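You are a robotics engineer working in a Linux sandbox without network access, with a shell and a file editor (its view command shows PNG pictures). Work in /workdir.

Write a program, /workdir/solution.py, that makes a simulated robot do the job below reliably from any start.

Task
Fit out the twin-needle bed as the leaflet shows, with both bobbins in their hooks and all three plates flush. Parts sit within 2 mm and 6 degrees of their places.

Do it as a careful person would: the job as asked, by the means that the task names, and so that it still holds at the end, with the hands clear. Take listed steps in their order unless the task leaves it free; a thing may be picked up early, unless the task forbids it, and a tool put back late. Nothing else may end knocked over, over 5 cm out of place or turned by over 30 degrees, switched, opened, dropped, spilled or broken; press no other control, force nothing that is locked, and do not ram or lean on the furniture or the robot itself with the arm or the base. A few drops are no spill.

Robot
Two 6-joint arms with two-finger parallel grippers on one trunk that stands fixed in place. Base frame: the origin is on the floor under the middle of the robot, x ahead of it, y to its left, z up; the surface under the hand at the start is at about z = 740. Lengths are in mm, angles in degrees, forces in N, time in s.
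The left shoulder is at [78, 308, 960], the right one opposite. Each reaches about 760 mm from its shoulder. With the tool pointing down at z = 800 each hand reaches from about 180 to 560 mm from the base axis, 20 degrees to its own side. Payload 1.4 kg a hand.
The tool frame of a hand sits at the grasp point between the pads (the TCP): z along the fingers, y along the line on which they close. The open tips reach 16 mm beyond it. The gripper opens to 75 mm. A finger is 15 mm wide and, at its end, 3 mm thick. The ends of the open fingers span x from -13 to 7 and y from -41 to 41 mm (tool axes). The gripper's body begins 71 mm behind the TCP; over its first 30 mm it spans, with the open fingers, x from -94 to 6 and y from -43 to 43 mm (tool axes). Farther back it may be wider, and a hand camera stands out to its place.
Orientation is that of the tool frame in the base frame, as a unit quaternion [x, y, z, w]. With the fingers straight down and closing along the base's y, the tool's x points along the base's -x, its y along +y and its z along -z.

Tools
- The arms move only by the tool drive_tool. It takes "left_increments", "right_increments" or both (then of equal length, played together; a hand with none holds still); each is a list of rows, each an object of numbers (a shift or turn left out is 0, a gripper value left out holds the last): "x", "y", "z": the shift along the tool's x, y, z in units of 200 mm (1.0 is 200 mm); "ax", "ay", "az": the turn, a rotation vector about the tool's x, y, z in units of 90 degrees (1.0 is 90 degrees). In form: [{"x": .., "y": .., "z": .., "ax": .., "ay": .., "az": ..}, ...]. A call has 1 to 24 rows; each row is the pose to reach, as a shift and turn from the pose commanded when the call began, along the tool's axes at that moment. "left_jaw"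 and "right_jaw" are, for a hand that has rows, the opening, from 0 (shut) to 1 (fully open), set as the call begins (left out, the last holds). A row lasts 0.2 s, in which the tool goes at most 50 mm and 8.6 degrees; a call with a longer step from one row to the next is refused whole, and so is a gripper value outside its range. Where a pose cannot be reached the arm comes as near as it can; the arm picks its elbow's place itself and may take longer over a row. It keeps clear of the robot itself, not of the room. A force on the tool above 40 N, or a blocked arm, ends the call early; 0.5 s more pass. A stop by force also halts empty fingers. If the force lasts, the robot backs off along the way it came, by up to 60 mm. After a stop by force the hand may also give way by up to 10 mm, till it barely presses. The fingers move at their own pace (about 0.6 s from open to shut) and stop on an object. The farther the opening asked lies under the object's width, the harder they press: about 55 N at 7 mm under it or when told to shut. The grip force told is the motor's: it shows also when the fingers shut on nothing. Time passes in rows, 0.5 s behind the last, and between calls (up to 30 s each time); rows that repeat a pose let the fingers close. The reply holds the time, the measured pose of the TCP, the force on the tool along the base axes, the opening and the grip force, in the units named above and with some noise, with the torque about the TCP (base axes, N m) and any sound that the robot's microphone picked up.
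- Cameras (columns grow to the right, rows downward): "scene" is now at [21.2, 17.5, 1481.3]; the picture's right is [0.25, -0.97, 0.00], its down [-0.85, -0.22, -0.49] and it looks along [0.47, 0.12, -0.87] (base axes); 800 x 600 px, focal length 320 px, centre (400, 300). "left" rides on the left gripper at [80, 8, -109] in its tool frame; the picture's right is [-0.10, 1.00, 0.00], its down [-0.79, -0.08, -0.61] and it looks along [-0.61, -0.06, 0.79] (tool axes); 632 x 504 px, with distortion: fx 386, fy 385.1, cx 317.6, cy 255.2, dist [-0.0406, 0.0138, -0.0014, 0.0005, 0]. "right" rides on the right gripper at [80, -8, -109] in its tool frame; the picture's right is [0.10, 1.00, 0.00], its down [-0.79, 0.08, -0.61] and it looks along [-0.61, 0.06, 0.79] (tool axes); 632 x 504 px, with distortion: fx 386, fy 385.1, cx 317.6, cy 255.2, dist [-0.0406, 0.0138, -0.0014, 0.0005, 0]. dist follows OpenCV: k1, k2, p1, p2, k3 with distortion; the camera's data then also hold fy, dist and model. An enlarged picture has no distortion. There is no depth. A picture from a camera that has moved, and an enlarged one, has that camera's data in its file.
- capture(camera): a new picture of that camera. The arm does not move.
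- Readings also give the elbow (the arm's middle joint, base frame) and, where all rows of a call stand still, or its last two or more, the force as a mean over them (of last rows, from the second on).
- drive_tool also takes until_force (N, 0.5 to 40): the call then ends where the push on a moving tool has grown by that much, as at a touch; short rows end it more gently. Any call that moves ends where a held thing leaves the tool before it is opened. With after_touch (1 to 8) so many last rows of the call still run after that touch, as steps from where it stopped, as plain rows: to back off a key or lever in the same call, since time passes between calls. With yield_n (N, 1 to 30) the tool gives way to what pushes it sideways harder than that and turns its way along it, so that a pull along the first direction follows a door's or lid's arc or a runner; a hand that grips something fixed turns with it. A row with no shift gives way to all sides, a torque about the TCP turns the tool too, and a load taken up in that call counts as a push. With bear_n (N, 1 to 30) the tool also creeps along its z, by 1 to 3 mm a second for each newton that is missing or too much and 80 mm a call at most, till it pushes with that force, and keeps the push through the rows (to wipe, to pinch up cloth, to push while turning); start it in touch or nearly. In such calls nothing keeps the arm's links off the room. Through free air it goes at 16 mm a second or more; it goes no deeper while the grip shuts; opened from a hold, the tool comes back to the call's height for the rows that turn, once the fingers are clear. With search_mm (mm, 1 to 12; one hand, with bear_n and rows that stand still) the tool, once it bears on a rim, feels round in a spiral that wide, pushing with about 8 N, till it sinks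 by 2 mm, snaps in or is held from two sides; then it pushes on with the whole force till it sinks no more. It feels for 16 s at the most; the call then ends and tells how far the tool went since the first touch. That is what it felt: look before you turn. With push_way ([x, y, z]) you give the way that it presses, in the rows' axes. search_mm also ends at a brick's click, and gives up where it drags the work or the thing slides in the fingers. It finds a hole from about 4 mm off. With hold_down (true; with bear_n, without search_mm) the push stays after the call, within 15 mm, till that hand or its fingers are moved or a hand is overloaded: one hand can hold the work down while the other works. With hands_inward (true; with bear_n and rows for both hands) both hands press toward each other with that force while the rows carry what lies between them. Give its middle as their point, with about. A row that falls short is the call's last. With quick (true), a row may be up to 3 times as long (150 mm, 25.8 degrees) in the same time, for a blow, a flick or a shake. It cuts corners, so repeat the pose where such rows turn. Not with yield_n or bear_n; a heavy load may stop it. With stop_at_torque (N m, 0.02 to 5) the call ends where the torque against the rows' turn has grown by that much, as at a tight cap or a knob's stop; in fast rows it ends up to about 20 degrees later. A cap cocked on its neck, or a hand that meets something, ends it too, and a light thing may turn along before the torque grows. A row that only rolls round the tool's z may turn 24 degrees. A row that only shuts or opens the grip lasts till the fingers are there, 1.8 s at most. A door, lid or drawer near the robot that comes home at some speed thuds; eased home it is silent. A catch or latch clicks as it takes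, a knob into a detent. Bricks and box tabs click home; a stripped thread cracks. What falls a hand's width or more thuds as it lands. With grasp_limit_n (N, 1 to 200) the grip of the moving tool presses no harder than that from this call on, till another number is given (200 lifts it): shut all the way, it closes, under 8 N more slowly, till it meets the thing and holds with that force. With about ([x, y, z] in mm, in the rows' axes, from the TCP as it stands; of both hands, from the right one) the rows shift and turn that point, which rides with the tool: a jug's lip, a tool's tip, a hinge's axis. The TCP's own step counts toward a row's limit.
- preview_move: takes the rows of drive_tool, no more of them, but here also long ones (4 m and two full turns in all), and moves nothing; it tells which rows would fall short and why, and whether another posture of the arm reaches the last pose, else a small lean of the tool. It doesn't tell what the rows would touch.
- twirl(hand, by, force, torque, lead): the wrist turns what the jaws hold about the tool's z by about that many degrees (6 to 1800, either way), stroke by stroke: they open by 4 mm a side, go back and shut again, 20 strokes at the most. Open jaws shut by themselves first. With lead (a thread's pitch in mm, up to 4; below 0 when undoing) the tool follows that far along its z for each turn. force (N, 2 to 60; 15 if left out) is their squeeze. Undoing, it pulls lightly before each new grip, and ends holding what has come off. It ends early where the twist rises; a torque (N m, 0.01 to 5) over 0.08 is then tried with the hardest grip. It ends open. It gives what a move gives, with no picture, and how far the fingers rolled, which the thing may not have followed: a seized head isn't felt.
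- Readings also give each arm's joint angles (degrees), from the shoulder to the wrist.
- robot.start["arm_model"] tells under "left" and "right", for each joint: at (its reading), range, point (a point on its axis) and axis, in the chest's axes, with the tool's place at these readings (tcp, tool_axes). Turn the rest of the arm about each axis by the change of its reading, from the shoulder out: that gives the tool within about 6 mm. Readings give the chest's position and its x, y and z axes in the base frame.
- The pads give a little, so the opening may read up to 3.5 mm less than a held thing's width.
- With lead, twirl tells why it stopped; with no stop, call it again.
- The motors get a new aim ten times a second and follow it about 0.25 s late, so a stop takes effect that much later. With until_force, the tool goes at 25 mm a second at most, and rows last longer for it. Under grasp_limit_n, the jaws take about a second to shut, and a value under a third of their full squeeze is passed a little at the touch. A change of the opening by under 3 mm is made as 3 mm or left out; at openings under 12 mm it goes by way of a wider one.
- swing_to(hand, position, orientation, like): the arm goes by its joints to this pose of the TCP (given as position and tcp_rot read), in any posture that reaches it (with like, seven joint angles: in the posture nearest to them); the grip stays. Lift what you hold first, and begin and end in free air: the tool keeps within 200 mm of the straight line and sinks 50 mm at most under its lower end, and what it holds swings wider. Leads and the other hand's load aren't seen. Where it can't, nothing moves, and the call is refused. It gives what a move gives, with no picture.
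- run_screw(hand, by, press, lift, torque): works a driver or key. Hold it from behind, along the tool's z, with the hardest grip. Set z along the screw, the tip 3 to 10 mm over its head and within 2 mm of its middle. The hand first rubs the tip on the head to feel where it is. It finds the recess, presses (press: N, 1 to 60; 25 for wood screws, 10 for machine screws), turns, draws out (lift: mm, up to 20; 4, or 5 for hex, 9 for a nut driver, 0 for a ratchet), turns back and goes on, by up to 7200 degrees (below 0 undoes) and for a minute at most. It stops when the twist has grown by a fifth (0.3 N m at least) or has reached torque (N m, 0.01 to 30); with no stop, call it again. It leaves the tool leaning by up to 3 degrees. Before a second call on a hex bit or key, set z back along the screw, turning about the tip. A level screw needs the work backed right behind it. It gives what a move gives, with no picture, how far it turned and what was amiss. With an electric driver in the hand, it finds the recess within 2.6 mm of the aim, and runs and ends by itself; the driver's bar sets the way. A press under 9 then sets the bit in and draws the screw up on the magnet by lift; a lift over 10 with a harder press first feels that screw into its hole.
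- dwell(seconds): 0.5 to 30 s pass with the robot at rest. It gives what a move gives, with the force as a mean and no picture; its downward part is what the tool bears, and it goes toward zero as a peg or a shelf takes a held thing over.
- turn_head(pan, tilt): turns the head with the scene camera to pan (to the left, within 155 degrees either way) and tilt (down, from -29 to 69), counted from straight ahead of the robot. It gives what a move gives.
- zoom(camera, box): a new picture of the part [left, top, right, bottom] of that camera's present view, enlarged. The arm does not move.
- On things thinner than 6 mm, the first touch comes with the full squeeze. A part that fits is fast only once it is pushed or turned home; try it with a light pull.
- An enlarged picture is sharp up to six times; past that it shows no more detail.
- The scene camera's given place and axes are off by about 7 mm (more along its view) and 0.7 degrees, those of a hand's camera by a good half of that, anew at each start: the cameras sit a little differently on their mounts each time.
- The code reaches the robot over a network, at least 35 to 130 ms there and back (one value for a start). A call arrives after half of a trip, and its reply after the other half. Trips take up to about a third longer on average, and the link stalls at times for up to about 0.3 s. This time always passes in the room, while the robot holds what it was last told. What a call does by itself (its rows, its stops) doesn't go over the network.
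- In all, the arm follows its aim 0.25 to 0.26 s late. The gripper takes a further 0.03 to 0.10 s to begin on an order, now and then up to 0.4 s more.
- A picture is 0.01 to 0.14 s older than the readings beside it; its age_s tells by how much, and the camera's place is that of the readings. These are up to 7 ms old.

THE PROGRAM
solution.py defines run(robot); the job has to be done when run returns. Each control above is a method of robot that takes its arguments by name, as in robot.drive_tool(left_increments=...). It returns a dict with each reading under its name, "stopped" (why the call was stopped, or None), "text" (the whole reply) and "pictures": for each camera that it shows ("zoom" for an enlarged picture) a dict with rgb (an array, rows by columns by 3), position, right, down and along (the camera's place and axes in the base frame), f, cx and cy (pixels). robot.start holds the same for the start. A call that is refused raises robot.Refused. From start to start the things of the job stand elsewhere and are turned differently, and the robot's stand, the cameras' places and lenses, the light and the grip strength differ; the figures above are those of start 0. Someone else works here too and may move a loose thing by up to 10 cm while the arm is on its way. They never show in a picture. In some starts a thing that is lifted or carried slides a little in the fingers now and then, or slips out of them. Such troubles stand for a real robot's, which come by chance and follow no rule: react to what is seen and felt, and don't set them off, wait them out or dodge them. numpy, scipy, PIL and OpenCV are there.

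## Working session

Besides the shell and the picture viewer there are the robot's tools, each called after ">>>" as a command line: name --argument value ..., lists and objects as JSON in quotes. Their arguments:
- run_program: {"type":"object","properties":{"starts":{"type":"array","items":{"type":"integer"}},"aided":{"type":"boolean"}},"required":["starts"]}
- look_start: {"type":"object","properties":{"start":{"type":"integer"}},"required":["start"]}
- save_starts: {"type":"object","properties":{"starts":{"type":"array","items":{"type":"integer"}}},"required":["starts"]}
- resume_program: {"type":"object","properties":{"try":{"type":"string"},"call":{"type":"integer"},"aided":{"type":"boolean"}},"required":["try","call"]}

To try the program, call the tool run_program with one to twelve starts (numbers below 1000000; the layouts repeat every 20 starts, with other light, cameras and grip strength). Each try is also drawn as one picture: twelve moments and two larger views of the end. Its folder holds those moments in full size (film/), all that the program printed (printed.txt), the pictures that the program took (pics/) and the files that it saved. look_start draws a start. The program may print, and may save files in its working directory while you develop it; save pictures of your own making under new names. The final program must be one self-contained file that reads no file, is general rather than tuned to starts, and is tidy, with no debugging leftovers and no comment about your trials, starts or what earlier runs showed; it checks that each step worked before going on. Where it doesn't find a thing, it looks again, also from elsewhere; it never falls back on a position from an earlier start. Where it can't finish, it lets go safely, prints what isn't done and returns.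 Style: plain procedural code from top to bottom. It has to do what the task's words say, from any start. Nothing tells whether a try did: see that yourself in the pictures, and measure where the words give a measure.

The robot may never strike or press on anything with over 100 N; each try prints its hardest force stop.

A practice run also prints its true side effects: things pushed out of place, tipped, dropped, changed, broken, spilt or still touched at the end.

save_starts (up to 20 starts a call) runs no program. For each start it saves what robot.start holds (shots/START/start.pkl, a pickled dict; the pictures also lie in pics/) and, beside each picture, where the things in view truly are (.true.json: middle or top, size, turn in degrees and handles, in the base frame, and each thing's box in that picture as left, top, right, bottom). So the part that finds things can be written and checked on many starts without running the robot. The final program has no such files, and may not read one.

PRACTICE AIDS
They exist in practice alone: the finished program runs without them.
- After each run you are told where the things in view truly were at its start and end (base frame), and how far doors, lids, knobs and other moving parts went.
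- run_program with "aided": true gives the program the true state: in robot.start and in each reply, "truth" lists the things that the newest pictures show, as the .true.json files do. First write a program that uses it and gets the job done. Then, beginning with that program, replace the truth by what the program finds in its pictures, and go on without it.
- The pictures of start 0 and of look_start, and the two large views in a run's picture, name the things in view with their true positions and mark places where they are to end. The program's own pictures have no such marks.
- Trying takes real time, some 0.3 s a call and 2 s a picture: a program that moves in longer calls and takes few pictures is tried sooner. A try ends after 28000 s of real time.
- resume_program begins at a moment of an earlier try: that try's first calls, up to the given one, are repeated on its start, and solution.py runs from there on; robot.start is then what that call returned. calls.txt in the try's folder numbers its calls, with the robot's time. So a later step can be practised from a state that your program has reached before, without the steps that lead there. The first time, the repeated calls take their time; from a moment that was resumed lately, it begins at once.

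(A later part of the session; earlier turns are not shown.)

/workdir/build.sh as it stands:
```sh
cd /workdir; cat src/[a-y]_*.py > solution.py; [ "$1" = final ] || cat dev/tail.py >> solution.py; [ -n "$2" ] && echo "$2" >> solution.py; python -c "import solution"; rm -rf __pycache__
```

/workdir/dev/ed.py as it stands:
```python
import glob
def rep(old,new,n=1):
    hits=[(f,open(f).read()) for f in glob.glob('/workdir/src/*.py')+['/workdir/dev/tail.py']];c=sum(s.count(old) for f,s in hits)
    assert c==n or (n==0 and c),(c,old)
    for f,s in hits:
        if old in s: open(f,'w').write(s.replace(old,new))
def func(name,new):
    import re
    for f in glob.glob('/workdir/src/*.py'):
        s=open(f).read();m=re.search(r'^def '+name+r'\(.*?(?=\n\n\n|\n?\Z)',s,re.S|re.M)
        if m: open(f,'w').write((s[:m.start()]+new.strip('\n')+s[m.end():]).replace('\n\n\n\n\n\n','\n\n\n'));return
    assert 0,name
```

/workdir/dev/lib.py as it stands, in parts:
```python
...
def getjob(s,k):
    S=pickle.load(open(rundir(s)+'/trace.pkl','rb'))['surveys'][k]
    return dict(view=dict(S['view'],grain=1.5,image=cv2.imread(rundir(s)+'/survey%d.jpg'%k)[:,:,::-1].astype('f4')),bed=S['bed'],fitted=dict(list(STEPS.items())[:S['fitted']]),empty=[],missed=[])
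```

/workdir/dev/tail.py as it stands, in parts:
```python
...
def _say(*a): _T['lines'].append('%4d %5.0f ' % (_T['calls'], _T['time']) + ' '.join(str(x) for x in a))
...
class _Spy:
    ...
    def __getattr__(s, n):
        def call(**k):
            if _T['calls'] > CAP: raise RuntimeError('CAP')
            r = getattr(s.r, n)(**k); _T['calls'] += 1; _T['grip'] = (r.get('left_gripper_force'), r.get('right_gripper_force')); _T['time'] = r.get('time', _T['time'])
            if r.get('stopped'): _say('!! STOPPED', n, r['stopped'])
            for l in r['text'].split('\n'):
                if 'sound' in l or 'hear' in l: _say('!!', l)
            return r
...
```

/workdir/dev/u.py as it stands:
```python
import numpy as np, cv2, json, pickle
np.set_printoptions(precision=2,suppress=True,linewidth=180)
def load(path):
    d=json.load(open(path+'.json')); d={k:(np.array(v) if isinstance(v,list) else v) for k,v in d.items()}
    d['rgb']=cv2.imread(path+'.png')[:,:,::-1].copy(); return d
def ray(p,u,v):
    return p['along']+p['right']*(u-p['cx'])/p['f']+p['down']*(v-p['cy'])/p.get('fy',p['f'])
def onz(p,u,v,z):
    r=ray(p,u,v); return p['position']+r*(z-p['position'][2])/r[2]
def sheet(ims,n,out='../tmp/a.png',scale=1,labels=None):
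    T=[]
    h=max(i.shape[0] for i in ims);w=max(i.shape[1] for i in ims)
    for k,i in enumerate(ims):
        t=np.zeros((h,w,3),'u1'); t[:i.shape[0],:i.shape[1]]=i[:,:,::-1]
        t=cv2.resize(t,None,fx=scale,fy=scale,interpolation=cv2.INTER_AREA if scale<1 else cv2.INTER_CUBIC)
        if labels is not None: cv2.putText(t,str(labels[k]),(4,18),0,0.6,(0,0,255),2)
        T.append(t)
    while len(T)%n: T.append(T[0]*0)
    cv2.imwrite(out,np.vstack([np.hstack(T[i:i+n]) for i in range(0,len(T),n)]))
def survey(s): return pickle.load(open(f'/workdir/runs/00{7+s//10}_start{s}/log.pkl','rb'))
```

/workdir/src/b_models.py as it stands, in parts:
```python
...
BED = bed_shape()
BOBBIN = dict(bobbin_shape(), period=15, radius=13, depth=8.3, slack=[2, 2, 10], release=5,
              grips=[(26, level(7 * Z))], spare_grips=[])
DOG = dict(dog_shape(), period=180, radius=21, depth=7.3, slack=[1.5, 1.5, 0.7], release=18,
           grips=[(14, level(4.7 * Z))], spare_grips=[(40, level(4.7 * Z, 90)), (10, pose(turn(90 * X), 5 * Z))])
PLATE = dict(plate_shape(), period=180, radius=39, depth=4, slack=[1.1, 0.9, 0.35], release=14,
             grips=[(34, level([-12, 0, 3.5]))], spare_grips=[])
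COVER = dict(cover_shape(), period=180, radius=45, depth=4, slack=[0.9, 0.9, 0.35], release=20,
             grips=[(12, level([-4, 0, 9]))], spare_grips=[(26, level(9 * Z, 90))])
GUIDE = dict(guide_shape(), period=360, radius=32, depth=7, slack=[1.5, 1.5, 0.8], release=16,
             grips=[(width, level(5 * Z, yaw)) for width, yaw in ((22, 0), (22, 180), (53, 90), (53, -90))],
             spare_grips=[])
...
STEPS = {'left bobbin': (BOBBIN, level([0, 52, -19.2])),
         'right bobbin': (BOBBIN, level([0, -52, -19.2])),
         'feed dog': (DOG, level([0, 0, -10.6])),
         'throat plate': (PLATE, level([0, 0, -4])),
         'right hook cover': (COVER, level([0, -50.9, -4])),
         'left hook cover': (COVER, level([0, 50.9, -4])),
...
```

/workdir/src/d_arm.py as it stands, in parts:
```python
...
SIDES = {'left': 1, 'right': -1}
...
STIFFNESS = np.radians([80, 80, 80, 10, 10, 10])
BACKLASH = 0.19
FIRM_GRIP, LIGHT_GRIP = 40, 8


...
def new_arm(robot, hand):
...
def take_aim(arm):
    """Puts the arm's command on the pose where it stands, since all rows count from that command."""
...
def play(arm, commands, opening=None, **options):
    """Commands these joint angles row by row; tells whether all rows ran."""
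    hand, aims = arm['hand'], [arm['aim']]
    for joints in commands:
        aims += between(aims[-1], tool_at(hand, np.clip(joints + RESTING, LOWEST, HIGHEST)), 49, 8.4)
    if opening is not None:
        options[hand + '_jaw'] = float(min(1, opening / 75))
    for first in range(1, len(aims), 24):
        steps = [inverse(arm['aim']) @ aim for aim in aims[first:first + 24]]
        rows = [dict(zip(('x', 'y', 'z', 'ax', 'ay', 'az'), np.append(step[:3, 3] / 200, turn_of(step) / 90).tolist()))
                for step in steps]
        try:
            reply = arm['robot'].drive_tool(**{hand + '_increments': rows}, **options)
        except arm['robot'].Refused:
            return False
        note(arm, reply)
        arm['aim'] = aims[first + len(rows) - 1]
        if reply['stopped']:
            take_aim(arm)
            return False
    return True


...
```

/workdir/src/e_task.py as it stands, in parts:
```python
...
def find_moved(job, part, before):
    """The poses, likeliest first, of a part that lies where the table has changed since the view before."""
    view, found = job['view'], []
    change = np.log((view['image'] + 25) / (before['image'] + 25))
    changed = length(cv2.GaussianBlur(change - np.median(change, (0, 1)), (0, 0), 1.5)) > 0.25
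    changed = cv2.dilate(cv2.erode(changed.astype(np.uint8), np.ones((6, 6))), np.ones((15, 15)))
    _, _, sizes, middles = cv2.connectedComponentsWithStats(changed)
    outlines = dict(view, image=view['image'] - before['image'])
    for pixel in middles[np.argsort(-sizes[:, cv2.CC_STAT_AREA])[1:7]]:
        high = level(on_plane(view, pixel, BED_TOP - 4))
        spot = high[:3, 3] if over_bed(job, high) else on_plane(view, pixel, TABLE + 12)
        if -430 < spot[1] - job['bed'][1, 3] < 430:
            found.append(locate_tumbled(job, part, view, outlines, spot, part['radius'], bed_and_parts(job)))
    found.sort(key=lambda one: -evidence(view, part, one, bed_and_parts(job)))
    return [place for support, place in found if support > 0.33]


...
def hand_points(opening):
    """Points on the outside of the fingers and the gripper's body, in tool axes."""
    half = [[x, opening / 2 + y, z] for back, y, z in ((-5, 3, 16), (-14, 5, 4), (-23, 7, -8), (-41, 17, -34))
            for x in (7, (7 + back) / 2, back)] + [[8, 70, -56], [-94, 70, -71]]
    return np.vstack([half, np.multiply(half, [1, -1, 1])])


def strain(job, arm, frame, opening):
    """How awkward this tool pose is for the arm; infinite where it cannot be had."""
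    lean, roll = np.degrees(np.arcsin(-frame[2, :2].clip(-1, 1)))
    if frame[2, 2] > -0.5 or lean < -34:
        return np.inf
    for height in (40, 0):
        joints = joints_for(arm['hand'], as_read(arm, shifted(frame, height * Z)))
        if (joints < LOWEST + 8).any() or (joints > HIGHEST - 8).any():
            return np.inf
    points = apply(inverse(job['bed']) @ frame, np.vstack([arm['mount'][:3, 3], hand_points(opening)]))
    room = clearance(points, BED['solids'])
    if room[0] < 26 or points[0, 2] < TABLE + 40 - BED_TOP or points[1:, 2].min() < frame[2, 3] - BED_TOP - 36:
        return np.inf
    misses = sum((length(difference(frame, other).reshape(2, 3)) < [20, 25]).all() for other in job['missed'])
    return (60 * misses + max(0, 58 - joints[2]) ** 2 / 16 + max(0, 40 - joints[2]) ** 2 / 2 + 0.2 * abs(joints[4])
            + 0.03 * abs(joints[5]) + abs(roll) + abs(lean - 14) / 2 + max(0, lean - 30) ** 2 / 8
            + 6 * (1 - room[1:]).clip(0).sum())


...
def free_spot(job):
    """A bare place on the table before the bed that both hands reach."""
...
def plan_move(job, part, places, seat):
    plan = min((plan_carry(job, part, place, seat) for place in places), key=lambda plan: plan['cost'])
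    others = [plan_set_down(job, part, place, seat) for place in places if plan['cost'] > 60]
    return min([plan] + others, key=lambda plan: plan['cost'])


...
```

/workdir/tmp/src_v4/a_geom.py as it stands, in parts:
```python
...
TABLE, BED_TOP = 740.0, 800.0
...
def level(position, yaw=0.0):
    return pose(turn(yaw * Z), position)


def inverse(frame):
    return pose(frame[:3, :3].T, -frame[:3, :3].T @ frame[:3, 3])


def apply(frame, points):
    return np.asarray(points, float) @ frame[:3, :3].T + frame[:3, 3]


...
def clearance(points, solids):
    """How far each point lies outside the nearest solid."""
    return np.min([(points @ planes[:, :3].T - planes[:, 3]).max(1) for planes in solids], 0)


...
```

```bash
cd /workdir && cat src/c_vision.py
```

```text
# ---------------------------------------------------------------- vision
# A view is a pinhole picture with its camera's pose.  A blocker is (solids, pose, margin):
# something that may stand between the camera and the shape that is looked for.

def grain_of(image):
    """The steepest change of colour from pixel to pixel that is taken for noise."""
    slopes = length(cv2.Sobel(cv2.blur(image, (1, 3)), -1, 1, 0)[::3, ::3]) / 8
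    return np.clip(1.3 * np.median(slopes), GRAIN / 2, GRAIN)


def view_of(picture):
    axes = np.column_stack([picture['right'], picture['down'], picture['along']])
    image = cv2.GaussianBlur(np.asarray(picture['rgb'], np.float32), (0, 0), 0.6)
    return {'image': image, 'grain': grain_of(image), 'f': picture['f'],
            'centre': np.array([picture['cx'], picture['cy']]) - 0.5,
            'pose': pose(Rotation.from_matrix(axes).as_matrix(), picture['position'])}


def project(view, points):
    local = (points - view['pose'][:3, 3]) @ view['pose'][:3, :3]
    return local[..., :2] / local[..., 2:].clip(1) * view['f'] + view['centre']


def on_plane(view, pixel, height):
    """The point at this height that is seen at the pixel."""
    sight = view['pose'][:3, :3] @ np.append((pixel - view['centre']) / view['f'], 1)
    return view['pose'][:3, 3] + sight * (height - view['pose'][2, 3]) / sight[2]


def scale_at(view, frame):
    """Pixels per mm at this place."""
    return view['f'] / max(60.0, (frame[:3, 3] - view['pose'][:3, 3]) @ view['pose'][:3, 2])


def sample(view, pixels):
    pixels = pixels.astype(np.float32)
    return cv2.remap(view['image'], pixels[..., 0], pixels[..., 1], cv2.INTER_LINEAR, borderMode=cv2.BORDER_REPLICATE)


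def visible_edges(view, model, frame, blockers):
    """The edge samples in sight: points, pixels, picture normals toward face one, looks."""
    eye = view['pose'][:3, 3]
    local_eye = apply(inverse(frame), eye)
    local, seen = outline(model['edges'], local_eye)
    points = apply(frame, local)
    pixels = project(view, points)
    seen &= ((pixels > 4) & (pixels < np.array(view['image'].shape[1::-1]) - 5)).all(1)
    seen &= (model['edges'][:, 10] != FINE) | (scale_at(view, frame) > NEAR)
    seen[seen] = ~screened(local[seen], local_eye, model['solids'], -0.15)
    for solids, place, margin in blockers:
        back = inverse(place)
        seen[seen] = ~screened(apply(back, points[seen]), apply(back, eye), solids, margin)
    edges, points, pixels = model['edges'][seen], points[seen], pixels[seen]
    along = np.cross(edges[:, 3:6], edges[:, 6:9]) @ frame[:3, :3].T
    normals = unit(project(view, points + 0.1 * along) - pixels)[:, ::-1] * [1, -1]
    return points, pixels, normals, np.where(edges[:, 10] == FINE, LIGHTER, edges[:, 10])


def edge_hits(view, pixels, normals, looks, reach):
    """Every edge in the picture across each sample: its offset in pixels and strength (0 to 1)."""
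    steps = np.arange(-reach - 1, reach + 2)
    lines = pixels[:, None] + normals[:, None] * steps[:, None]
    strips = [sample(view, lines + side * normals[:, None, ::-1] * [1, -1]) for side in (-2, -1, 0, 1, 2)]
    profile = np.mean(strips, 0)
    slope = gaussian_filter1d(profile, 0.7, axis=1, order=1)
    signed = length(slope) * np.sign(slope.sum(2))
    trough = 2 * (np.roll(profile, 2, 1) + np.roll(profile, -2, 1) - 2 * profile).mean(2) - 2 * length(slope)
    looks = looks[:, None]
    response = np.where(looks == SEAM, trough, np.where(looks == ANY, abs(signed), looks * signed))
    before, peak, after = response[:, :-2], response[:, 1:-1], response[:, 2:]
    square = (peak - 0.4 * length(strips[-1] - strips[0])[:, 1:-1]).clip(0)
    strength = ((square - view['grain']) / (square + view['grain'])).clip(0) * (peak > before) * (peak >= after)
    return steps[1:-1] + (0.5 * (before - after) / (before - 2 * peak + after - 1e-9)).clip(-1, 1), strength


def fit(view, model, frame, expected, spread, blockers=(), reach=2.0):
    """Draws the pose onto the picture's edges; gives the share of them that is borne out, and the pose.

    The spread tells how far the pose may differ from the expected one, along and about its own axes.
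    """
    stiffness = np.diag(1 / np.square(np.asarray(spread, float)))
    widest = max(3.0, reach * scale_at(view, frame))
    support = 0.0
    for span in (widest, max(2.0, widest / 3)):
        points, pixels, normals, looks = visible_edges(view, model, frame, blockers)
        if len(points) < 20:
            return 0.0, frame
        offsets, strength = edge_hits(view, pixels, normals, looks, int(span) + 1)
        axes = frame[:3, :3].T
        motions = [*axes, *(np.radians(np.cross(axis, points - frame[:3, 3])) for axis in axes)]
        moved = np.array([project(view, points + 0.01 * motion) for motion in motions])
        slopes = 100 * ((moved - pixels) * normals).sum(2).T
        gap = inverse(frame) @ expected
        prior, step = np.concatenate([gap[:3, 3], turn_of(gap)]), np.zeros(6)
        for width in np.geomspace(span * 0.7, 0.8, 8):
            weights = strength * np.exp(-0.5 * ((offsets - (slopes @ step)[:, None]) / width) ** 2)
            best = np.arange(len(points)), weights.argmax(1)
            weighted = slopes.T * weights[best]
            step = np.linalg.solve(weighted @ slopes + stiffness, weighted @ offsets[best] + stiffness @ prior)
            support = weights[best].mean() - (step - prior) @ stiffness @ (step - prior) / (2 * len(points))
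        frame = frame @ pose(turn(step[3:]), step[:3])
    return support, frame


def edge_maps(view, cell):
    """Coarse maps of edge strength: 16 by the direction of the lighter side, then 16 regardless of it."""
    smooth = cv2.GaussianBlur(view['image'], (0, 0), 0.8)
    du, dv = cv2.Sobel(smooth, -1, 1, 0) / 8, cv2.Sobel(smooth, -1, 0, 1) / 8
    power = du ** 2 + dv ** 2
    channel = power.argmax(2)[..., None]
    angle = np.arctan2(np.take_along_axis(dv, channel, 2), np.take_along_axis(du, channel, 2))[..., 0]
    size = np.sqrt(power.sum(2))
    peaked = (size / (cv2.dilate(size, np.ones((5, 5))) + 1e-6)) ** 2
    strength = (120 * peaked * ((size - view['grain']) / (size + view['grain'])).clip(0)).astype(np.uint8)
    bins = np.floor(angle * 8 / np.pi).astype(int) % 16
    patch = np.ones((cell + 1, cell + 1))
    maps = np.array([cv2.dilate(strength * (bins == k), patch)[::cell, ::cell] for k in range(16)])
    maps = np.maximum(maps, np.roll(maps, 1, 0))
    maps += np.array([cv2.dilate(layer, np.ones((3, 3))) for layer in maps])
    return np.concatenate([maps, np.maximum(maps, np.roll(maps, 8, 0))])


def slide(view, model, guesses, distance, blockers=()):
    """Slides each guessed pose across the picture to where its edges match best; the best come first."""
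    scale = scale_at(view, guesses[0])
    cell = max(2, round(0.8 * scale))
    radius = int(distance * scale / cell) + 1
    maps = np.pad(edge_maps(view, cell), ((0, 0), (radius, radius + 1), (radius, radius + 1)))
    windows = np.lib.stride_tricks.sliding_window_view(maps, (2 * radius + 1, 2 * radius + 1), (1, 2))
    matches = []
    for guess in guesses:
        _, pixels, normals, looks = visible_edges(view, model, guess, blockers)
        direction = np.round(np.arctan2(normals[:, 1], normals[:, 0]) * 8 / np.pi).astype(int)
        layers = (direction + 8 * (looks == DARKER)) % 16 + 16 * (abs(looks) != 1)
        columns, rows = np.round(pixels / cell).astype(int).T
        votes = windows[layers, rows, columns].sum(0, np.int32) / (len(layers) + 10)
        for _ in range(2):
            row, column = np.unravel_index(votes.argmax(), votes.shape)
            move = view['pose'][:3, :2] @ [column - radius, row - radius] * cell / scale_at(view, guess)
            matches.append((votes.max(), shifted(guess, move)))
            votes[max(0, row - 3):row + 4, max(0, column - 3):column + 4] = 0
    return [frame for _, frame in sorted(matches, key=lambda match: -match[0])]


def best(fits):
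    return max(fits, key=lambda found: found[0])


def locate(view, model, expected, spread, blockers=(), count=60):
    """Searches for the shape within about twice the spread around the expected pose."""
    steps = np.random.default_rng(0).normal(size=(count, 6)) * spread * 0.8
    guesses = [expected] + [expected @ pose(turn(step[3:]), step[:3]) for step in steps]
    starts = [expected] + slide(view, model, guesses, 3 * max(spread[:3]), blockers)[:3 + count // 20]
    return best(fit(view, model, start, expected, spread, blockers, reach) for start in starts for reach in (2.0, 0.8))


def evidence(view, model, found, blockers):
    """Weighs a fit against fits of the same shape in which other edges show."""
    return (found[0] - 0.3) * len(visible_edges(view, model, found[1], blockers)[0])


def from_above(views, middle, size, scale):
    """Joins views from one point into one that looks straight down on a field of this size (mm)."""
    eye, corner = views[0]['pose'][:3, 3], middle[:2] + np.divide(size, 2)
    rows, columns = np.mgrid[:int(size[0] * scale), :int(size[1] * scale)].astype(np.float32)
    points = np.dstack([corner[0] - rows / scale, corner[1] - columns / scale, 0 * rows + middle[2]])
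    image, total = np.zeros(points.shape, np.float32), 1e-6
    for view in views:
        pixels = project(view, points)
        weight = np.minimum(pixels, view['image'].shape[1::-1] - pixels).min(2, keepdims=True).clip(0) ** 2
        image, total = image + weight * sample(view, pixels), total + weight
    return {'image': (image / total).astype(np.float32), 'grain': GRAIN, 'f': scale * (eye[2] - middle[2]),
            'centre': scale * (corner - eye[:2])[::-1], 'pose': pose(np.column_stack([-Y, -X, -Z]), eye)}
```

```bash
cd /workdir/dev && cat off.py | head -80; echo ------; cat t41.py; echo -----; cat t40.py; ls ../shots; ls ../shots/0 ../shots/0/pics
```

```text
import glob,re,sys
for d in sorted(glob.glob('/workdir/runs/'+sys.argv[1]+'_*')):
    for l in open(d+'/trace.txt'):
        m=re.search(r'travel.*off \[(.*?)\]',l)
        if m:
            v=[abs(float(x)) for x in m[1].split()]
            if max(v[:3])>12 or max(v[3:])>4: print(d[-2:],' '.join(l.split())[:110])
------
from lib import *
for d in sorted(glob.glob('../runs/01[789]_*')+glob.glob('../runs/021*')):
    s=d.split('/')[-1];S=trace(s)['surveys'];K=[i for i,x in enumerate(S) if x['fitted']==6]
    if not K: continue
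    j=getjob(s,K[0]);v=j['view'];bed=fit(v,BED,j['bed'],j['bed'],[2,2,2,.3,.3,.3],bed_and_parts(j)[1:])[1];o=[]
    for part,seat in STEPS[3:6]:
        E=bed@seat;bl=[(BED['solids'],bed,0)];t=[.5,.5,.3,.3,.3,1]
        W=E@pose(turn([0,-3.4,0]),[3,0,2]);fr=locate(v,part,E,[3,3,1,1,1,3],bl)
        o.append('%.2f/%.2f/%.2f %.1f'%(fit(v,part,E,E,t,bl)[0],fit(v,part,W,W,t,bl)[0],fr[0],length(difference(fr[1],E)[:2])))
    print(s[-2:],difference(bed,j['bed'])[:3],*o,sep='  ')
-----
from lib import *
ims=[]
for s,I in (('015_start32',(62,66,72,76,91,106,107,123,126,140)),('014_start32',(68,73,81)),('019_start37',(54,)),('017_start25',(61,))):
  F=trace(s)['fits']
  for i in I:
    f=F[i];v=getview(f);spot=apply(f['expected'],5*Z);job=dict(bed=level([600,10,800]),fitted=[])
    sup,g=locate_tumbled(job,DOG,v,from_above([v],spot,[200,200],3),spot,45,f['blockers'])
    u,w=project(v,apply(g,5*Z)).astype(int)
    im=np.pad(draw(v,[(DOG,g)],1,gamma=.6),((100,100),(140,140),(0,0)));a,b=project(v,apply(g,[[0,0,5],[0,0,25]])).astype(int)+[140,100];cv2.arrowedLine(im,tuple(a.tolist()),tuple(b.tolist()),(0,0,255),1)
    ims.append((im[w:w+200,u:u+280],'%d %.2f t%d'%(i,sup,tilt_of(g))))
sheet([a for a,b in ims],5,labels=[b for a,b in ims],scale=1)
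0
1
10
11
12
13
14
15
16
17
18
19
2
3
4
5
6
7
8
9
../shots/0:
pics
start.pkl

../shots/0/pics:
000_left.json
000_left.png
000_left.true.json
000_right.json
000_right.png
000_right.true.json
000_scene.json
000_scene.png
000_scene.true.json
```

```bash
cd /workdir/dev && cat lib.py; grep -l "plan_carry\|plan_move" t*.py; python - <<'E'
import json
d=json.load(open('../shots/0/pics/000_scene.true.json'))
print(json.dumps(d)[:1800])
E
```

```text
import glob,time
from u import sheet,survey,pickle
for f in sorted(glob.glob('/workdir/src/[a-y]_*.py')): exec(compile(open(f).read(),f,'exec'))
def draw(view,items,z=1,im=None,gamma=.8):
    if im is None: im=cv2.resize((255*(view['image'].clip(0,255)/255.)**gamma).astype('u1'),None,fx=z,fy=z,interpolation=cv2.INTER_CUBIC)
    for k,(model,frame,*b) in enumerate(items):
        _,px,n,l=visible_edges(view,model,frame,b[0] if b else ())
        for q in (px+.5)*z-.5: cv2.circle(im,(int(q[0]*8),int(q[1]*8)),7,[(255,0,0),(0,255,0),(0,128,255),(255,0,255)][k%4],-1,cv2.LINE_AA,3)
    return im
def bundle(make,par,free,groups,frames,expected,spread,rounds=(6,4,3,2),stiff=.3):
    """groups: list of list of (view,arg,blockers)"""
    for span in rounds:
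        n=len(free);N=n+6*len(frames);Js=[];O=[];S=[]
        for g,(G,F) in enumerate(zip(groups,frames)):
            for v,arg,bl in G:
                m=make(par,arg);pts,px,nr,lk=visible_edges(v,m,F,bl);eye=apply(inverse(F),v['pose'][:3,3])
                if len(pts)<5: continue
                allp=apply(F,outline(m['edges'],eye)[0]);idx=length(pts[:,None]-allp).argmin(1)
                J=np.zeros((len(pts),N))
                for j,k in enumerate(free):
                    q=dict(par);q[k]+=.01;J[:,j]=((project(v,apply(F,outline(make(q,arg)['edges'],eye)[0][idx]))-px)*nr).sum(1)*100
                ax=F[:3,:3].T
                for j,mo in enumerate([*ax,*(np.radians(np.cross(a,pts-F[:3,3])) for a in ax)]): J[:,n+6*g+j]=((project(v,pts+.01*mo)-px)*nr).sum(1)*100
                o,s=edge_hits(v,px,nr,lk,span+1);Js.append(J);O.append(o);S.append(s)
        J=np.vstack(Js);O=np.vstack(O);S=np.vstack(S);K=np.diag([stiff]*n+list(1/np.square(spread))*len(frames));x=np.zeros(N)
        pr=np.concatenate([np.zeros(n)]+[np.r_[(inverse(F)@E)[:3,3],turn_of(inverse(F)@E)] for F,E in zip(frames,expected)])
        for w in np.geomspace(span*.7,max(.8,span/3),6):
            W=S*np.exp(-.5*((O-(J@x)[:,None])/w)**2);b=np.arange(len(W)),W.argmax(1);A=J.T*W[b];x=np.linalg.solve(A@J+K,A@O[b]+K@pr)
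        for k,v in zip(free,x): par[k]+=v
        frames=[F@pose(turn(x[n+6*g+3:n+6*g+6]),x[n+6*g:n+6*g+3]) for g,F in enumerate(frames)]
    print('support',round(W[b].mean(),3),'med',round(np.median(abs(O[b]-J@x)),2),{k:round(float(par[k]),2) for k in free})
    return frames
for _m, _n in zip((BOBBIN, DOG, PLATE, COVER, GUIDE), ('bobbin', 'feed dog', 'throat plate', 'hook cover', 'edge guide')): _m['name'] = _n
MODELS={m.get('name','bed'):m for m in(BED,BOBBIN,DOG,PLATE,COVER,GUIDE)};MODELS['fingers']=finger_shape(75)
def rundir(s): return sorted(glob.glob(f'/workdir/runs/*{s}' if '_' in str(s) else f'/workdir/runs/*_start{s}'))[-1]
def trace(s):
    d=rundir(s);T=pickle.load(open(d+'/trace.pkl','rb'))
    P=dict(zip([int(l.split()[0])+1 for l in open(d+'/calls.txt') if l.split()[-1]=='zoom'],sorted(glob.glob(d+'/pics/*_zoom.png'),key=lambda p:int(p.split('/')[-1].split('_')[0]))))
    for k,f in enumerate(T['fits']): f['path']=P.get(f['pic']);f['id']=(d[14:],k)
    return T
def getview(f):
    im=cv2.GaussianBlur(cv2.imread(f['path'])[:,:,::-1].astype('f4'),(0,0),.6);return dict(f['view'],image=im,grain=grain_of(im))
np.set_printoptions(precision=2,suppress=True,linewidth=200)
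def getjob(s,k):
    S=pickle.load(open(rundir(s)+'/trace.pkl','rb'))['surveys'][k]
    return dict(view=dict(S['view'],grain=1.5,image=cv2.imread(rundir(s)+'/survey%d.jpg'%k)[:,:,::-1].astype('f4')),bed=S['bed'],fitted=dict(list(STEPS.items())[:S['fitted']]),empty=[],missed=[])
t11.py
{"time_s": 0.0, "things": [{"name": "topstitch bobbin", "centre": [446.0, -135.0, 762.0], "size": [26.0, 26.0, 11.0], "yaw": -98.0, "tilt": 0, "foot_top_z": [757.0, 768.0], "box": [493, 304, 504, 315]}, {"name": "hook cover", "centre": [406.0, 342.0, 765.0], "size": [56.0, 70.0, 16.0], "yaw": 3.0, "tilt": 0, "foot_top_z": [757.0, 773.0], "box": [302, 272, 334, 295]}, {"name": "topstitch bobbin", "centre": [506.0, -142.0, 762.0], "size": [26.0, 26.0, 11.0], "yaw": -98.0, "tilt": 0, "foot_top_z": [757.0, 768.0], "box": [499, 286, 510, 296]}, {"name": "hook cover", "centre": [506.0, 347.0, 765.0], "size": [56.0, 70.0, 16.0], "yaw": 3.0, "tilt": 0, "foot_top_z": [757.0, 773.0], "box": [315, 244, 344, 264]}, {"name": "twin feed dog", "centre": [387.0, -127.0, 762.0], "size": [14.0, 40.0, 10.0], "yaw": -8.0, "tilt": 0, "foot_top_z": [757.0, 766.0], "box": [484, 324, 501, 336]}, {"name": "brass throat plate", "centre": [316.0, 338.0, 759.0], "size": [34.0, 70.0, 4.0], "yaw": 3.0, "tilt": 0, "foot_top_z": [757.0, 761.0], "box": [291, 304, 322, 321]}, {"name": "edge guide", "centre": [322.0, -117.0, 758.0], "size": [53.0, 36.0, 18.0], "yaw": -98.0, "tilt": 0, "foot_top_z": [749.0, 767.0], "box": [472, 342, 497, 363]}, {"name": "plate board", "centre": [416.0, 343.0, 748.0], "size": [110.0, 300.0, 17.0], "yaw": -87.0, "tilt": 0, "foot_top_z": [740.0, 757.0], "box": [280, 237, 355, 337]}, {"name": "bobbin board", "centre": [411.0, -130.0, 750.0], "size": [90.0, 260.0, 20.0], "yaw": -98.0, "tilt": 0,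 "foot_top_z": [740.0, 760.0], "box": [461, 279, 522, 378]}]}
```

```bash
cd /workdir/dev && cat > t42.py <<'E'
from lib import *
import json,sys
class R: pass
N={'topstitch bobbin':(BOBBIN,'left bobbin',0),'hook cover':(COVER,'left hook cover',90),'twin feed dog':(DOG,'feed dog',90),'brass throat plate':(PLATE,'throat plate',90),'edge guide':(GUIDE,'edge guide',180)}
def mkjob(s):
    r=R();r.start=pickle.load(open(f'../shots/{s}/start.pkl','rb'))
    th={}
    for c in('scene','left','right'):
        for t in json.load(open(f'../shots/{s}/pics/000_{c}.true.json'))['things']: th[(t['name'],*t['centre'])]=t
    arms=[new_arm(r,h) for h in SIDES]
    d=[x for x in sorted(glob.glob('../runs/*')) if int(x.split('start')[1])%20==s and glob.glob(x+'/survey1.jpg')][-1]
    j=getjob(d.split('/')[-1],1);j.update(arms=arms,fitted={});j['spot']=free_spot(j)
    return j,list(th.values())
if __name__=='__main__':
  for s in range(20):
    j,th=mkjob(s);o=[]
    for t in sorted(th,key=lambda t:t['name']):
        if t['name'] in N:
            part,seat,dy=N[t['name']];p=plan_move(j,part,[level([*t['centre'][:2],t['foot_top_z'][0]],t['yaw']+dy)],j['bed']@STEPS[seat][1])
            f=p['source']@inverse(p['held']);pts=apply(f,np.vstack([p['arm']['mount'][:3,3],hand_points(p['width']+7)]))[:,0]
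            o.append('%s %s%s %.0f (%.0f,%.0f)'%(seat.split()[-1][:3],p['arm']['hand'][0],'' if p['direct'] else '*',p['cost'],pts[0],pts[1:].min()))
    print(s,j['bed'][:2,3].round(),*o,sep=' | ')
E
python t42.py
```

```text
0 | [553. 100.] | pla l 16 (315,243) | gui l 9 (218,290) | cov l 12 (404,333) | cov l 12 (504,433) | bob l 24 (374,366) | bob l 59 (401,425) | dog l 21 (412,311)
1 | [539.  61.] | pla l 19 (385,304) | gui l 17 (262,328) | cov l 13 (474,394) | cov l 26 (574,494) | bob r* 20 (397,456) | bob r* 25 (455,514) | dog r* 32 (334,400)
2 | [597.  62.] | pla l 36 (315,262) | gui l 27 (221,281) | cov l 29 (406,353) | cov l 29 (505,452) | bob l 52 (374,375) | bob r* 37 (414,480) | dog r* 50 (300,359)
3 | [598.  53.] | pla l 38 (323,275) | gui r 31 (332,362) | cov l 29 (412,364) | cov l 29 (508,460) | bob r* 39 (441,495) | bob r* 49 (478,535) | dog r* 52 (406,431)
4 | [557. 110.] | pla l 14 (238,199) | gui l 17 (317,370) | cov l 11 (325,286) | cov l 12 (418,379) | bob r* 22 (448,494) | bob r* 33 (469,547) | dog r* 30 (385,439)
5 | [552. 115.] | pla l 13 (347,296) | gui l 32 (336,313) | cov l 11 (437,386) | cov l 15 (536,485) | bob l 43 (413,422) | bob r* 26 (442,506) | dog l 33 (390,368)
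6 | [572. 107.] | pla l 20 (294,225) | gui l 20 (281,241) | cov l 17 (385,316) | cov l 17 (484,415) | bob l 20 (367,357) | bob l 28 (394,415) | dog l 17 (340,301)
7 | [546. 159.] | pla l 7 (301,224) | gui l 30 (412,334) | cov l 6 (391,313) | cov l 6 (490,412) | bob r* 16 (429,489) | bob r* 28 (465,532) | dog r* 22 (363,446)
8 | [557. 106.] | pla l 17 (283,224) | gui l 8 (227,264) | cov l 13 (373,314) | cov l 13 (472,413) | bob l 30 (362,344) | bob r* 21 (381,438) | dog l 35 (442,293)
9 | [549. 102.] | pla l 14 (336,283) | gui l 16 (320,252) | cov l 12 (425,372) | cov l 13 (522,469) | bob l 30 (376,366) | bob l 58 (405,426) | dog l 23 (383,316)
10 | [609.  51.] | pla l 45 (308,249) | gui r 37 (311,372) | cov l 37 (397,339) | cov l 37 (497,439) | bob r* 46 (453,523) | bob r* 58 (484,560) | dog r* 63 (398,454)
11 | [528. 203.] | pla l 6 (359,267) | gui l 4 (259,333) | cov l 6 (446,353) | cov l 9 (545,452) | bob l 5 (402,424) | bob l 20 (448,474) | dog l 5 (449,351)
12 | [594.   2.] | pla l 61 (395,320) | gui r 17 (330,397) | cov l 41 (485,410) | cov l* 58 (462,547) | bob r* 53 (464,546) | bob r* 62 (499,587) | dog r 73 (471,432)
13 | [558. 116.] | pla l 15 (341,283) | gui l 18 (332,372) | cov l 12 (431,373) | cov l 13 (531,473) | bob r* 22 (447,505) | bob r* 32 (487,549) | dog r* 30 (398,440)
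14 | [554. 109.] | pla l 15 (324,263) | gui l 5 (289,322) | cov l 12 (413,353) | cov l 12 (512,452) | bob l 31 (394,402) | bob r* 20 (433,495) | dog r* 31 (337,377)
15 | [533. 119.] | pla l 7 (261,203) | gui l 3 (251,277) | cov l 6 (351,293) | cov l 6 (449,391) | bob l 16 (366,365) | bob l 40 (406,407) | dog l 13 (458,295)
16 | [545. 104.] | pla l 13 (242,188) | gui r 28 (257,346) | cov l 10 (334,280) | cov l 10 (433,379) | bob r* 19 (412,472) | bob r* 25 (459,523) | dog r* 27 (346,429)
17 | [558.  56.] | pla l 23 (273,222) | gui r 21 (285,350) | cov l 18 (363,312) | cov l 18 (459,408) | bob r* 25 (423,488) | bob r* 32 (467,536) | dog r* 37 (365,425)
18 | [538. 168.] | pla l 6 (334,259) | gui l 4 (213,260) | cov l 6 (423,348) | cov l 6 (523,448) | bob l 5 (338,358) | bob l 20 (381,404) | dog l 6 (416,275)
19 | [551.   4.] | pla l 32 (346,266) | gui r 6 (257,329) | cov l 25 (436,355) | cov l 25 (535,454) | bob r 36 (353,431) | bob r 36 (413,491) | dog r 41 (398,350)
```

```bash
cd /workdir/dev && python - <<'E'
from ed import *
rep("""        if reply['stopped']:
            take_aim(arm)
            return False
""","""        if reply['stopped'] or 'out of reach' in reply['text']:
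            take_aim(arm)
        if reply['stopped']:
            return False
""")
rep("""    points = apply(inverse(job['bed']) @ frame, np.vstack([arm['mount'][:3, 3], hand_points(opening)]))
    room = clearance(points, BED['solids'])
    if room[0] < 26 or points[0, 2] < TABLE + 40 - BED_TOP or points[1:, 2].min() < frame[2, 3] - BED_TOP - 36:
        return np.inf
""","""    points = apply(frame, np.vstack([arm['mount'][:3, 3], hand_points(opening)]))
    room = clearance(apply(inverse(job['bed']), points), BED['solids'])
    if room[0] < 26 or points[0, 0] < TRUNK + 34 or points[0, 2] < TABLE + 40:
        return np.inf
    if points[1:, 0].min() < TRUNK or points[1:, 2].min() < frame[2, 3] - 36:
        return np.inf
""")
rep("""BACKLASH = 0.19
""","""BACKLASH = 0.19
TRUNK = 160.0  # the robot keeps its hands farther ahead than this
""")
rep("if -430 < spot[1] - job['bed'][1, 3] < 430:","if spot[0] > TRUNK + 40 and abs(spot[1] - job['bed'][1, 3]) < 430:")
rep("if 'sound' in l or 'hear' in l: _say('!!', l)","if 'sound' in l or 'hear' in l or 'out of reach' in l: _say('!!', l)")
E
python t42.py | cut -c1-200; cd .. && sh build.sh dev "CAP, DROPS, EDGE, SKIP = 170, ('cover',), True, ('bobbin', 'dog', 'plate', 'guide')"
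```

```text
0 | [553. 100.] | pla l 16 (315,243) | gui l 9 (218,290) | cov l 12 (404,333) | cov l 12 (504,433) | bob l 24 (374,366) | bob l 59 (401,425) | dog l 21 (412,311)
1 | [539.  61.] | pla l 19 (385,304) | gui l 17 (262,328) | cov l 13 (474,394) | cov l 26 (574,494) | bob r* 20 (397,456) | bob r* 25 (455,514) | dog r* 32 (334,400)
2 | [597.  62.] | pla l 36 (315,262) | gui l 27 (221,281) | cov l 29 (406,353) | cov l 29 (505,452) | bob l 52 (374,375) | bob r* 37 (414,480) | dog r* 50 (300,359)
3 | [598.  53.] | pla l 38 (323,275) | gui r 31 (332,362) | cov l 29 (412,364) | cov l 29 (508,460) | bob r* 39 (441,495) | bob r* 49 (478,535) | dog r* 52 (406,431)
4 | [557. 110.] | pla l 14 (238,199) | gui l 17 (317,370) | cov l 11 (325,286) | cov l 12 (418,379) | bob r* 22 (448,494) | bob r* 33 (469,547) | dog r* 30 (385,439)
5 | [552. 115.] | pla l 13 (347,296) | gui l 32 (336,313) | cov l 11 (437,386) | cov l 15 (536,485) | bob l 43 (413,422) | bob r* 26 (442,506) | dog l 33 (390,368)
6 | [572. 107.] | pla l 20 (294,225) | gui l 20 (281,241) | cov l 17 (385,316) | cov l 17 (484,415) | bob l 20 (367,357) | bob l 28 (394,415) | dog l 17 (340,301)
7 | [546. 159.] | pla l 7 (301,224) | gui l 30 (412,334) | cov l 6 (391,313) | cov l 6 (490,412) | bob r* 16 (429,489) | bob r* 28 (465,532) | dog r* 22 (363,446)
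8 | [557. 106.] | pla l 17 (283,224) | gui l 8 (227,264) | cov l 13 (373,314) | cov l 13 (472,413) | bob l 30 (362,344) | bob r* 21 (381,438) | dog l 35 (442,293)
9 | [549. 102.] | pla l 14 (336,283) | gui l 16 (320,252) | cov l 12 (425,372) | cov l 13 (522,469) | bob l 30 (376,366) | bob l 58 (405,426) | dog l 23 (383,316)
10 | [609.  51.] | pla l 45 (308,249) | gui r 37 (311,372) | cov l 37 (397,339) | cov l 37 (497,439) | bob r* 46 (453,523) | bob r* 58 (484,560) | dog r* 63 (398,454)
11 | [528. 203.] | pla l 6 (359,267) | gui l 4 (259,333) | cov l 6 (446,353) | cov l 9 (545,452) | bob l 5 (402,424) | bob l 20 (448,474) | dog l 5 (449,351)
12 | [594.   2.] | pla l 61 (395,320) | gui r 17 (330,397) | cov l 41 (485,410) | cov l* 58 (462,547) | bob r* 53 (464,546) | bob r* 62 (499,587) | dog r 73 (471,432)
13 | [558. 116.] | pla l 15 (341,283) | gui l 18 (332,372) | cov l 12 (431,373) | cov l 13 (531,473) | bob r* 22 (447,505) | bob r* 32 (487,549) | dog r* 30 (398,440)
14 | [554. 109.] | pla l 15 (324,263) | gui l 5 (289,322) | cov l 12 (413,353) | cov l 12 (512,452) | bob l 31 (394,402) | bob r* 20 (433,495) | dog r* 31 (337,377)
15 | [533. 119.] | pla l 7 (261,203) | gui l 3 (251,277) | cov l 6 (351,293) | cov l 6 (449,391) | bob l 16 (366,365) | bob l 40 (406,407) | dog l 13 (458,295)
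16 | [545. 104.] | pla l 13 (242,188) | gui r 28 (257,346) | cov l 10 (334,280) | cov l 10 (433,379) | bob r* 19 (412,472) | bob r* 25 (459,523) | dog r* 27 (346,429)
17 | [558.  56.] | pla l 23 (273,222) | gui r 21 (285,350) | cov l 18 (363,312) | cov l 18 (459,408) | bob r* 25 (423,488) | bob r* 32 (467,536) | dog r* 37 (365,425)
18 | [538. 168.] | pla l 6 (334,259) | gui l 4 (213,260) | cov l 6 (423,348) | cov l 6 (523,448) | bob l 5 (338,358) | bob l 20 (381,404) | dog l 6 (416,275)
19 | [551.   4.] | pla l 32 (346,266) | gui r 6 (257,329) | cov l 25 (436,355) | cov l 25 (535,454) | bob r 36 (353,431) | bob r 36 (413,491) | dog r 41 (398,350)
```

>>> run_program --starts '[56,59,62,60]'

```text
start 56: the program ran to its end; ended at 283 s after 171 calls; force stops 0; side effects: none; picture: runs/029_start56/film.png
truly, at the start (base frame, mm): topstitch bobbin middle [512.0, -153.0, 762.0], turned -90.0 degrees; hook cover middle [352.0, 339.0, 765.0], turned -6.0 degrees; topstitch bobbin middle [572.0, -154.0, 762.0], turned -90.0 degrees; hook cover middle [451.0, 328.0, 765.0], turned -6.0 degrees; twin feed dog middle [452.0, -153.0, 762.0], turned 0.0 degrees; brass throat plate middle [262.0, 348.0, 759.0], turned -6.0 degrees; edge guide middle [387.0, -152.0, 758.0], turned -90.0 degrees; bobbin board middle [477.0, -153.0, 750.0], turned -90.0 degrees; plate board middle [362.0, 338.0, 748.0], turned -96.0 degrees; tension disc middle [550.0, -515.0, 759.0], turned -90.0 degrees
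truly, at the end (base frame, mm): topstitch bobbin middle [512.0, -153.0, 762.0], turned -90.0 degrees; hook cover middle [550.0, 59.0, 804.0], turned -90.0 degrees; topstitch bobbin middle [572.0, -154.0, 762.0], turned -90.0 degrees; hook cover middle [335.0, 159.0, 750.0], turned -113.0 degrees; twin feed dog middle [452.0, -153.0, 762.0], turned 0.0 degrees; brass throat plate middle [262.0, 348.0, 759.0], turned -6.0 degrees; edge guide middle [387.0, -152.0, 758.0], turned -90.0 degrees; plate board middle [362.0, 338.0, 748.0], turned -96.0 degrees; tension disc middle [550.0, -515.0, 759.0], turned -90.0 degrees; tension disc middle [610.0, -515.0, 759.0], turned -90.0 degrees; bobbin board middle [477.0, -153.0, 750.0], turned -90.0 degrees; disc board middle [610.0, -575.0, 750.0], turned -90.0 degrees; felt washer middle [670.0, -515.0, 759.0], turned -90.0 degrees
truly, parts that move: blue kit box lid flap turns from 90 (shut) to 0 (open) degrees: 0 at the start, 0 to 0 on the way, 0 at the end
                ^^^^^^^^^^^^^^^^^^^^^^^^^
RuntimeError: CAP

start 59: the program ran to its end; ended at 333 s after 171 calls; force stops 0; side effects: twin cover is still touched; picture: runs/029_start59/film.png
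truly, at the start (base frame, mm): topstitch bobbin middle [485.0, -241.0, 762.0], turned -82.0 degrees; hook cover middle [426.0, 276.0, 765.0], turned -1.0 degrees; topstitch bobbin middle [545.0, -233.0, 762.0], turned -82.0 degrees; hook cover middle [525.0, 274.0, 765.0], turned -1.0 degrees; twin feed dog middle [426.0, -249.0, 762.0], turned 8.0 degrees; brass throat plate middle [336.0, 278.0, 759.0], turned -1.0 degrees; edge guide middle [361.0, -257.0, 758.0], turned -82.0 degrees; plate board middle [435.0, 276.0, 748.0], turned -91.0 degrees; bobbin board middle [451.0, -245.0, 750.0], turned -82.0 degrees
truly, at the end (base frame, mm): topstitch bobbin middle [485.0, -241.0, 762.0], turned -82.0 degrees; hook cover middle [426.0, 276.0, 765.0], turned -1.0 degrees; topstitch bobbin middle [545.0, -233.0, 762.0], turned -82.0 degrees; hook cover middle [359.0, 45.0, 748.0], turned -49.0 degrees; twin feed dog middle [426.0, -249.0, 762.0], turned 8.0 degrees; brass throat plate middle [336.0, 278.0, 759.0], turned -1.0 degrees; edge guide middle [361.0, -257.0, 758.0], turned -82.0 degrees; plate board middle [436.0, 276.0, 748.0], turned -91.0 degrees; bobbin board middle [451.0, -245.0, 750.0], turned -82.0 degrees; tension disc middle [550.0, -615.0, 759.0], turned -90.0 degrees; tension disc middle [610.0, -615.0, 759.0], turned -90.0 degrees; leaflet middle [786.0, 121.0, 873.0], turned -89.0 degrees; disc board middle [610.0, -675.0, 750.0], turned -90.0 degrees
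                ^^^^^^^^^^^^^^^^^^^^^^^^^
RuntimeError: CAP

start 62: the program ran to its end; ended at 274 s after 171 calls; force stops 0; side effects: none; picture: runs/029_start62/film.png
truly, at the start (base frame, mm): topstitch bobbin middle [460.0, -176.0, 762.0], turned -109.0 degrees; hook cover middle [427.0, 312.0, 765.0], turned -6.0 degrees; topstitch bobbin middle [516.0, -196.0, 762.0], turned -109.0 degrees; hook cover middle [526.0, 301.0, 765.0], turned -6.0 degrees; twin feed dog middle [403.0, -157.0, 762.0], turned -19.0 degrees; brass throat plate middle [337.0, 322.0, 759.0], turned -6.0 degrees; edge guide middle [342.0, -135.0, 758.0], turned -109.0 degrees; bobbin board middle [427.0, -165.0, 750.0], turned -109.0 degrees; plate board middle [436.0, 311.0, 748.0], turned -96.0 degrees
truly, at the end (base frame, mm): topstitch bobbin middle [460.0, -176.0, 762.0], turned -109.0 degrees; hook cover middle [470.0, 20.0, 748.0], turned -88.0 degrees; topstitch bobbin middle [516.0, -196.0, 762.0], turned -109.0 degrees; hook cover middle [526.0, 301.0, 765.0], turned -6.0 degrees; twin feed dog middle [403.0, -157.0, 762.0], turned -19.0 degrees; brass throat plate middle [337.0, 322.0, 759.0], turned -6.0 degrees; edge guide middle [342.0, -135.0, 758.0], turned -109.0 degrees; bobbin board middle [427.0, -165.0, 750.0], turned -109.0 degrees; plate board middle [436.0, 311.0, 748.0], turned -96.0 degrees; leaflet middle [799.0, 170.0, 873.0], turned -90.0 degrees; tension disc middle [600.0, -565.0, 759.0], turned -90.0 degrees; tension disc middle [660.0, -565.0, 759.0], turned -90.0 degrees
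                ^^^^^^^^^^^^^^^^^^^^^^^^^
RuntimeError: CAP

start 60: the program ran to its end; ended at 260 s after 171 calls; force stops 0; side effects: none; picture: runs/029_start60/film.png
truly, at the start (base frame, mm): topstitch bobbin middle [446.0, -135.0, 762.0], turned -98.0 degrees; hook cover middle [406.0, 342.0, 765.0], turned 3.0 degrees; topstitch bobbin middle [506.0, -142.0, 762.0], turned -98.0 degrees; hook cover middle [506.0, 347.0, 765.0], turned 3.0 degrees; twin feed dog middle [387.0, -127.0, 762.0], turned -8.0 degrees; brass throat plate middle [316.0, 338.0, 759.0], turned 3.0 degrees; edge guide middle [322.0, -117.0, 758.0], turned -98.0 degrees; bobbin board middle [411.0, -130.0, 750.0], turned -98.0 degrees; plate board middle [416.0, 343.0, 748.0], turned -87.0 degrees; tension disc middle [550.0, -515.0, 759.0], turned -90.0 degrees
truly, at the end (base frame, mm): topstitch bobbin middle [446.0, -135.0, 762.0], turned -98.0 degrees; hook cover middle [375.0, 105.0, 748.0], turned -67.0 degrees; topstitch bobbin middle [506.0, -142.0, 762.0], turned -98.0 degrees; hook cover middle [550.0, 59.0, 804.0], turned -90.0 degrees; twin feed dog middle [387.0, -127.0, 762.0], turned -8.0 degrees; brass throat plate middle [316.0, 338.0, 759.0], turned 3.0 degrees; edge guide middle [322.0, -117.0, 758.0], turned -98.0 degrees; plate board middle [416.0, 343.0, 748.0], turned -87.0 degrees; tension disc middle [550.0, -515.0, 759.0], turned -90.0 degrees; tension disc middle [610.0, -515.0, 759.0], turned -90.0 degrees; bobbin board middle [411.0, -130.0, 750.0], turned -98.0 degrees; disc board middle [610.0, -575.0, 750.0], turned -90.0 degrees; felt washer middle [670.0, -515.0, 759.0], turned -90.0 degrees
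truly, parts that move: blue kit box lid flap turns from 90 (shut) to 0 (open) degrees: 0 at the start, 0 to 0 on the way, 0 at the end
                ^^^^^^^^^^^^^^^^^^^^^^^^^
RuntimeError: CAP
```

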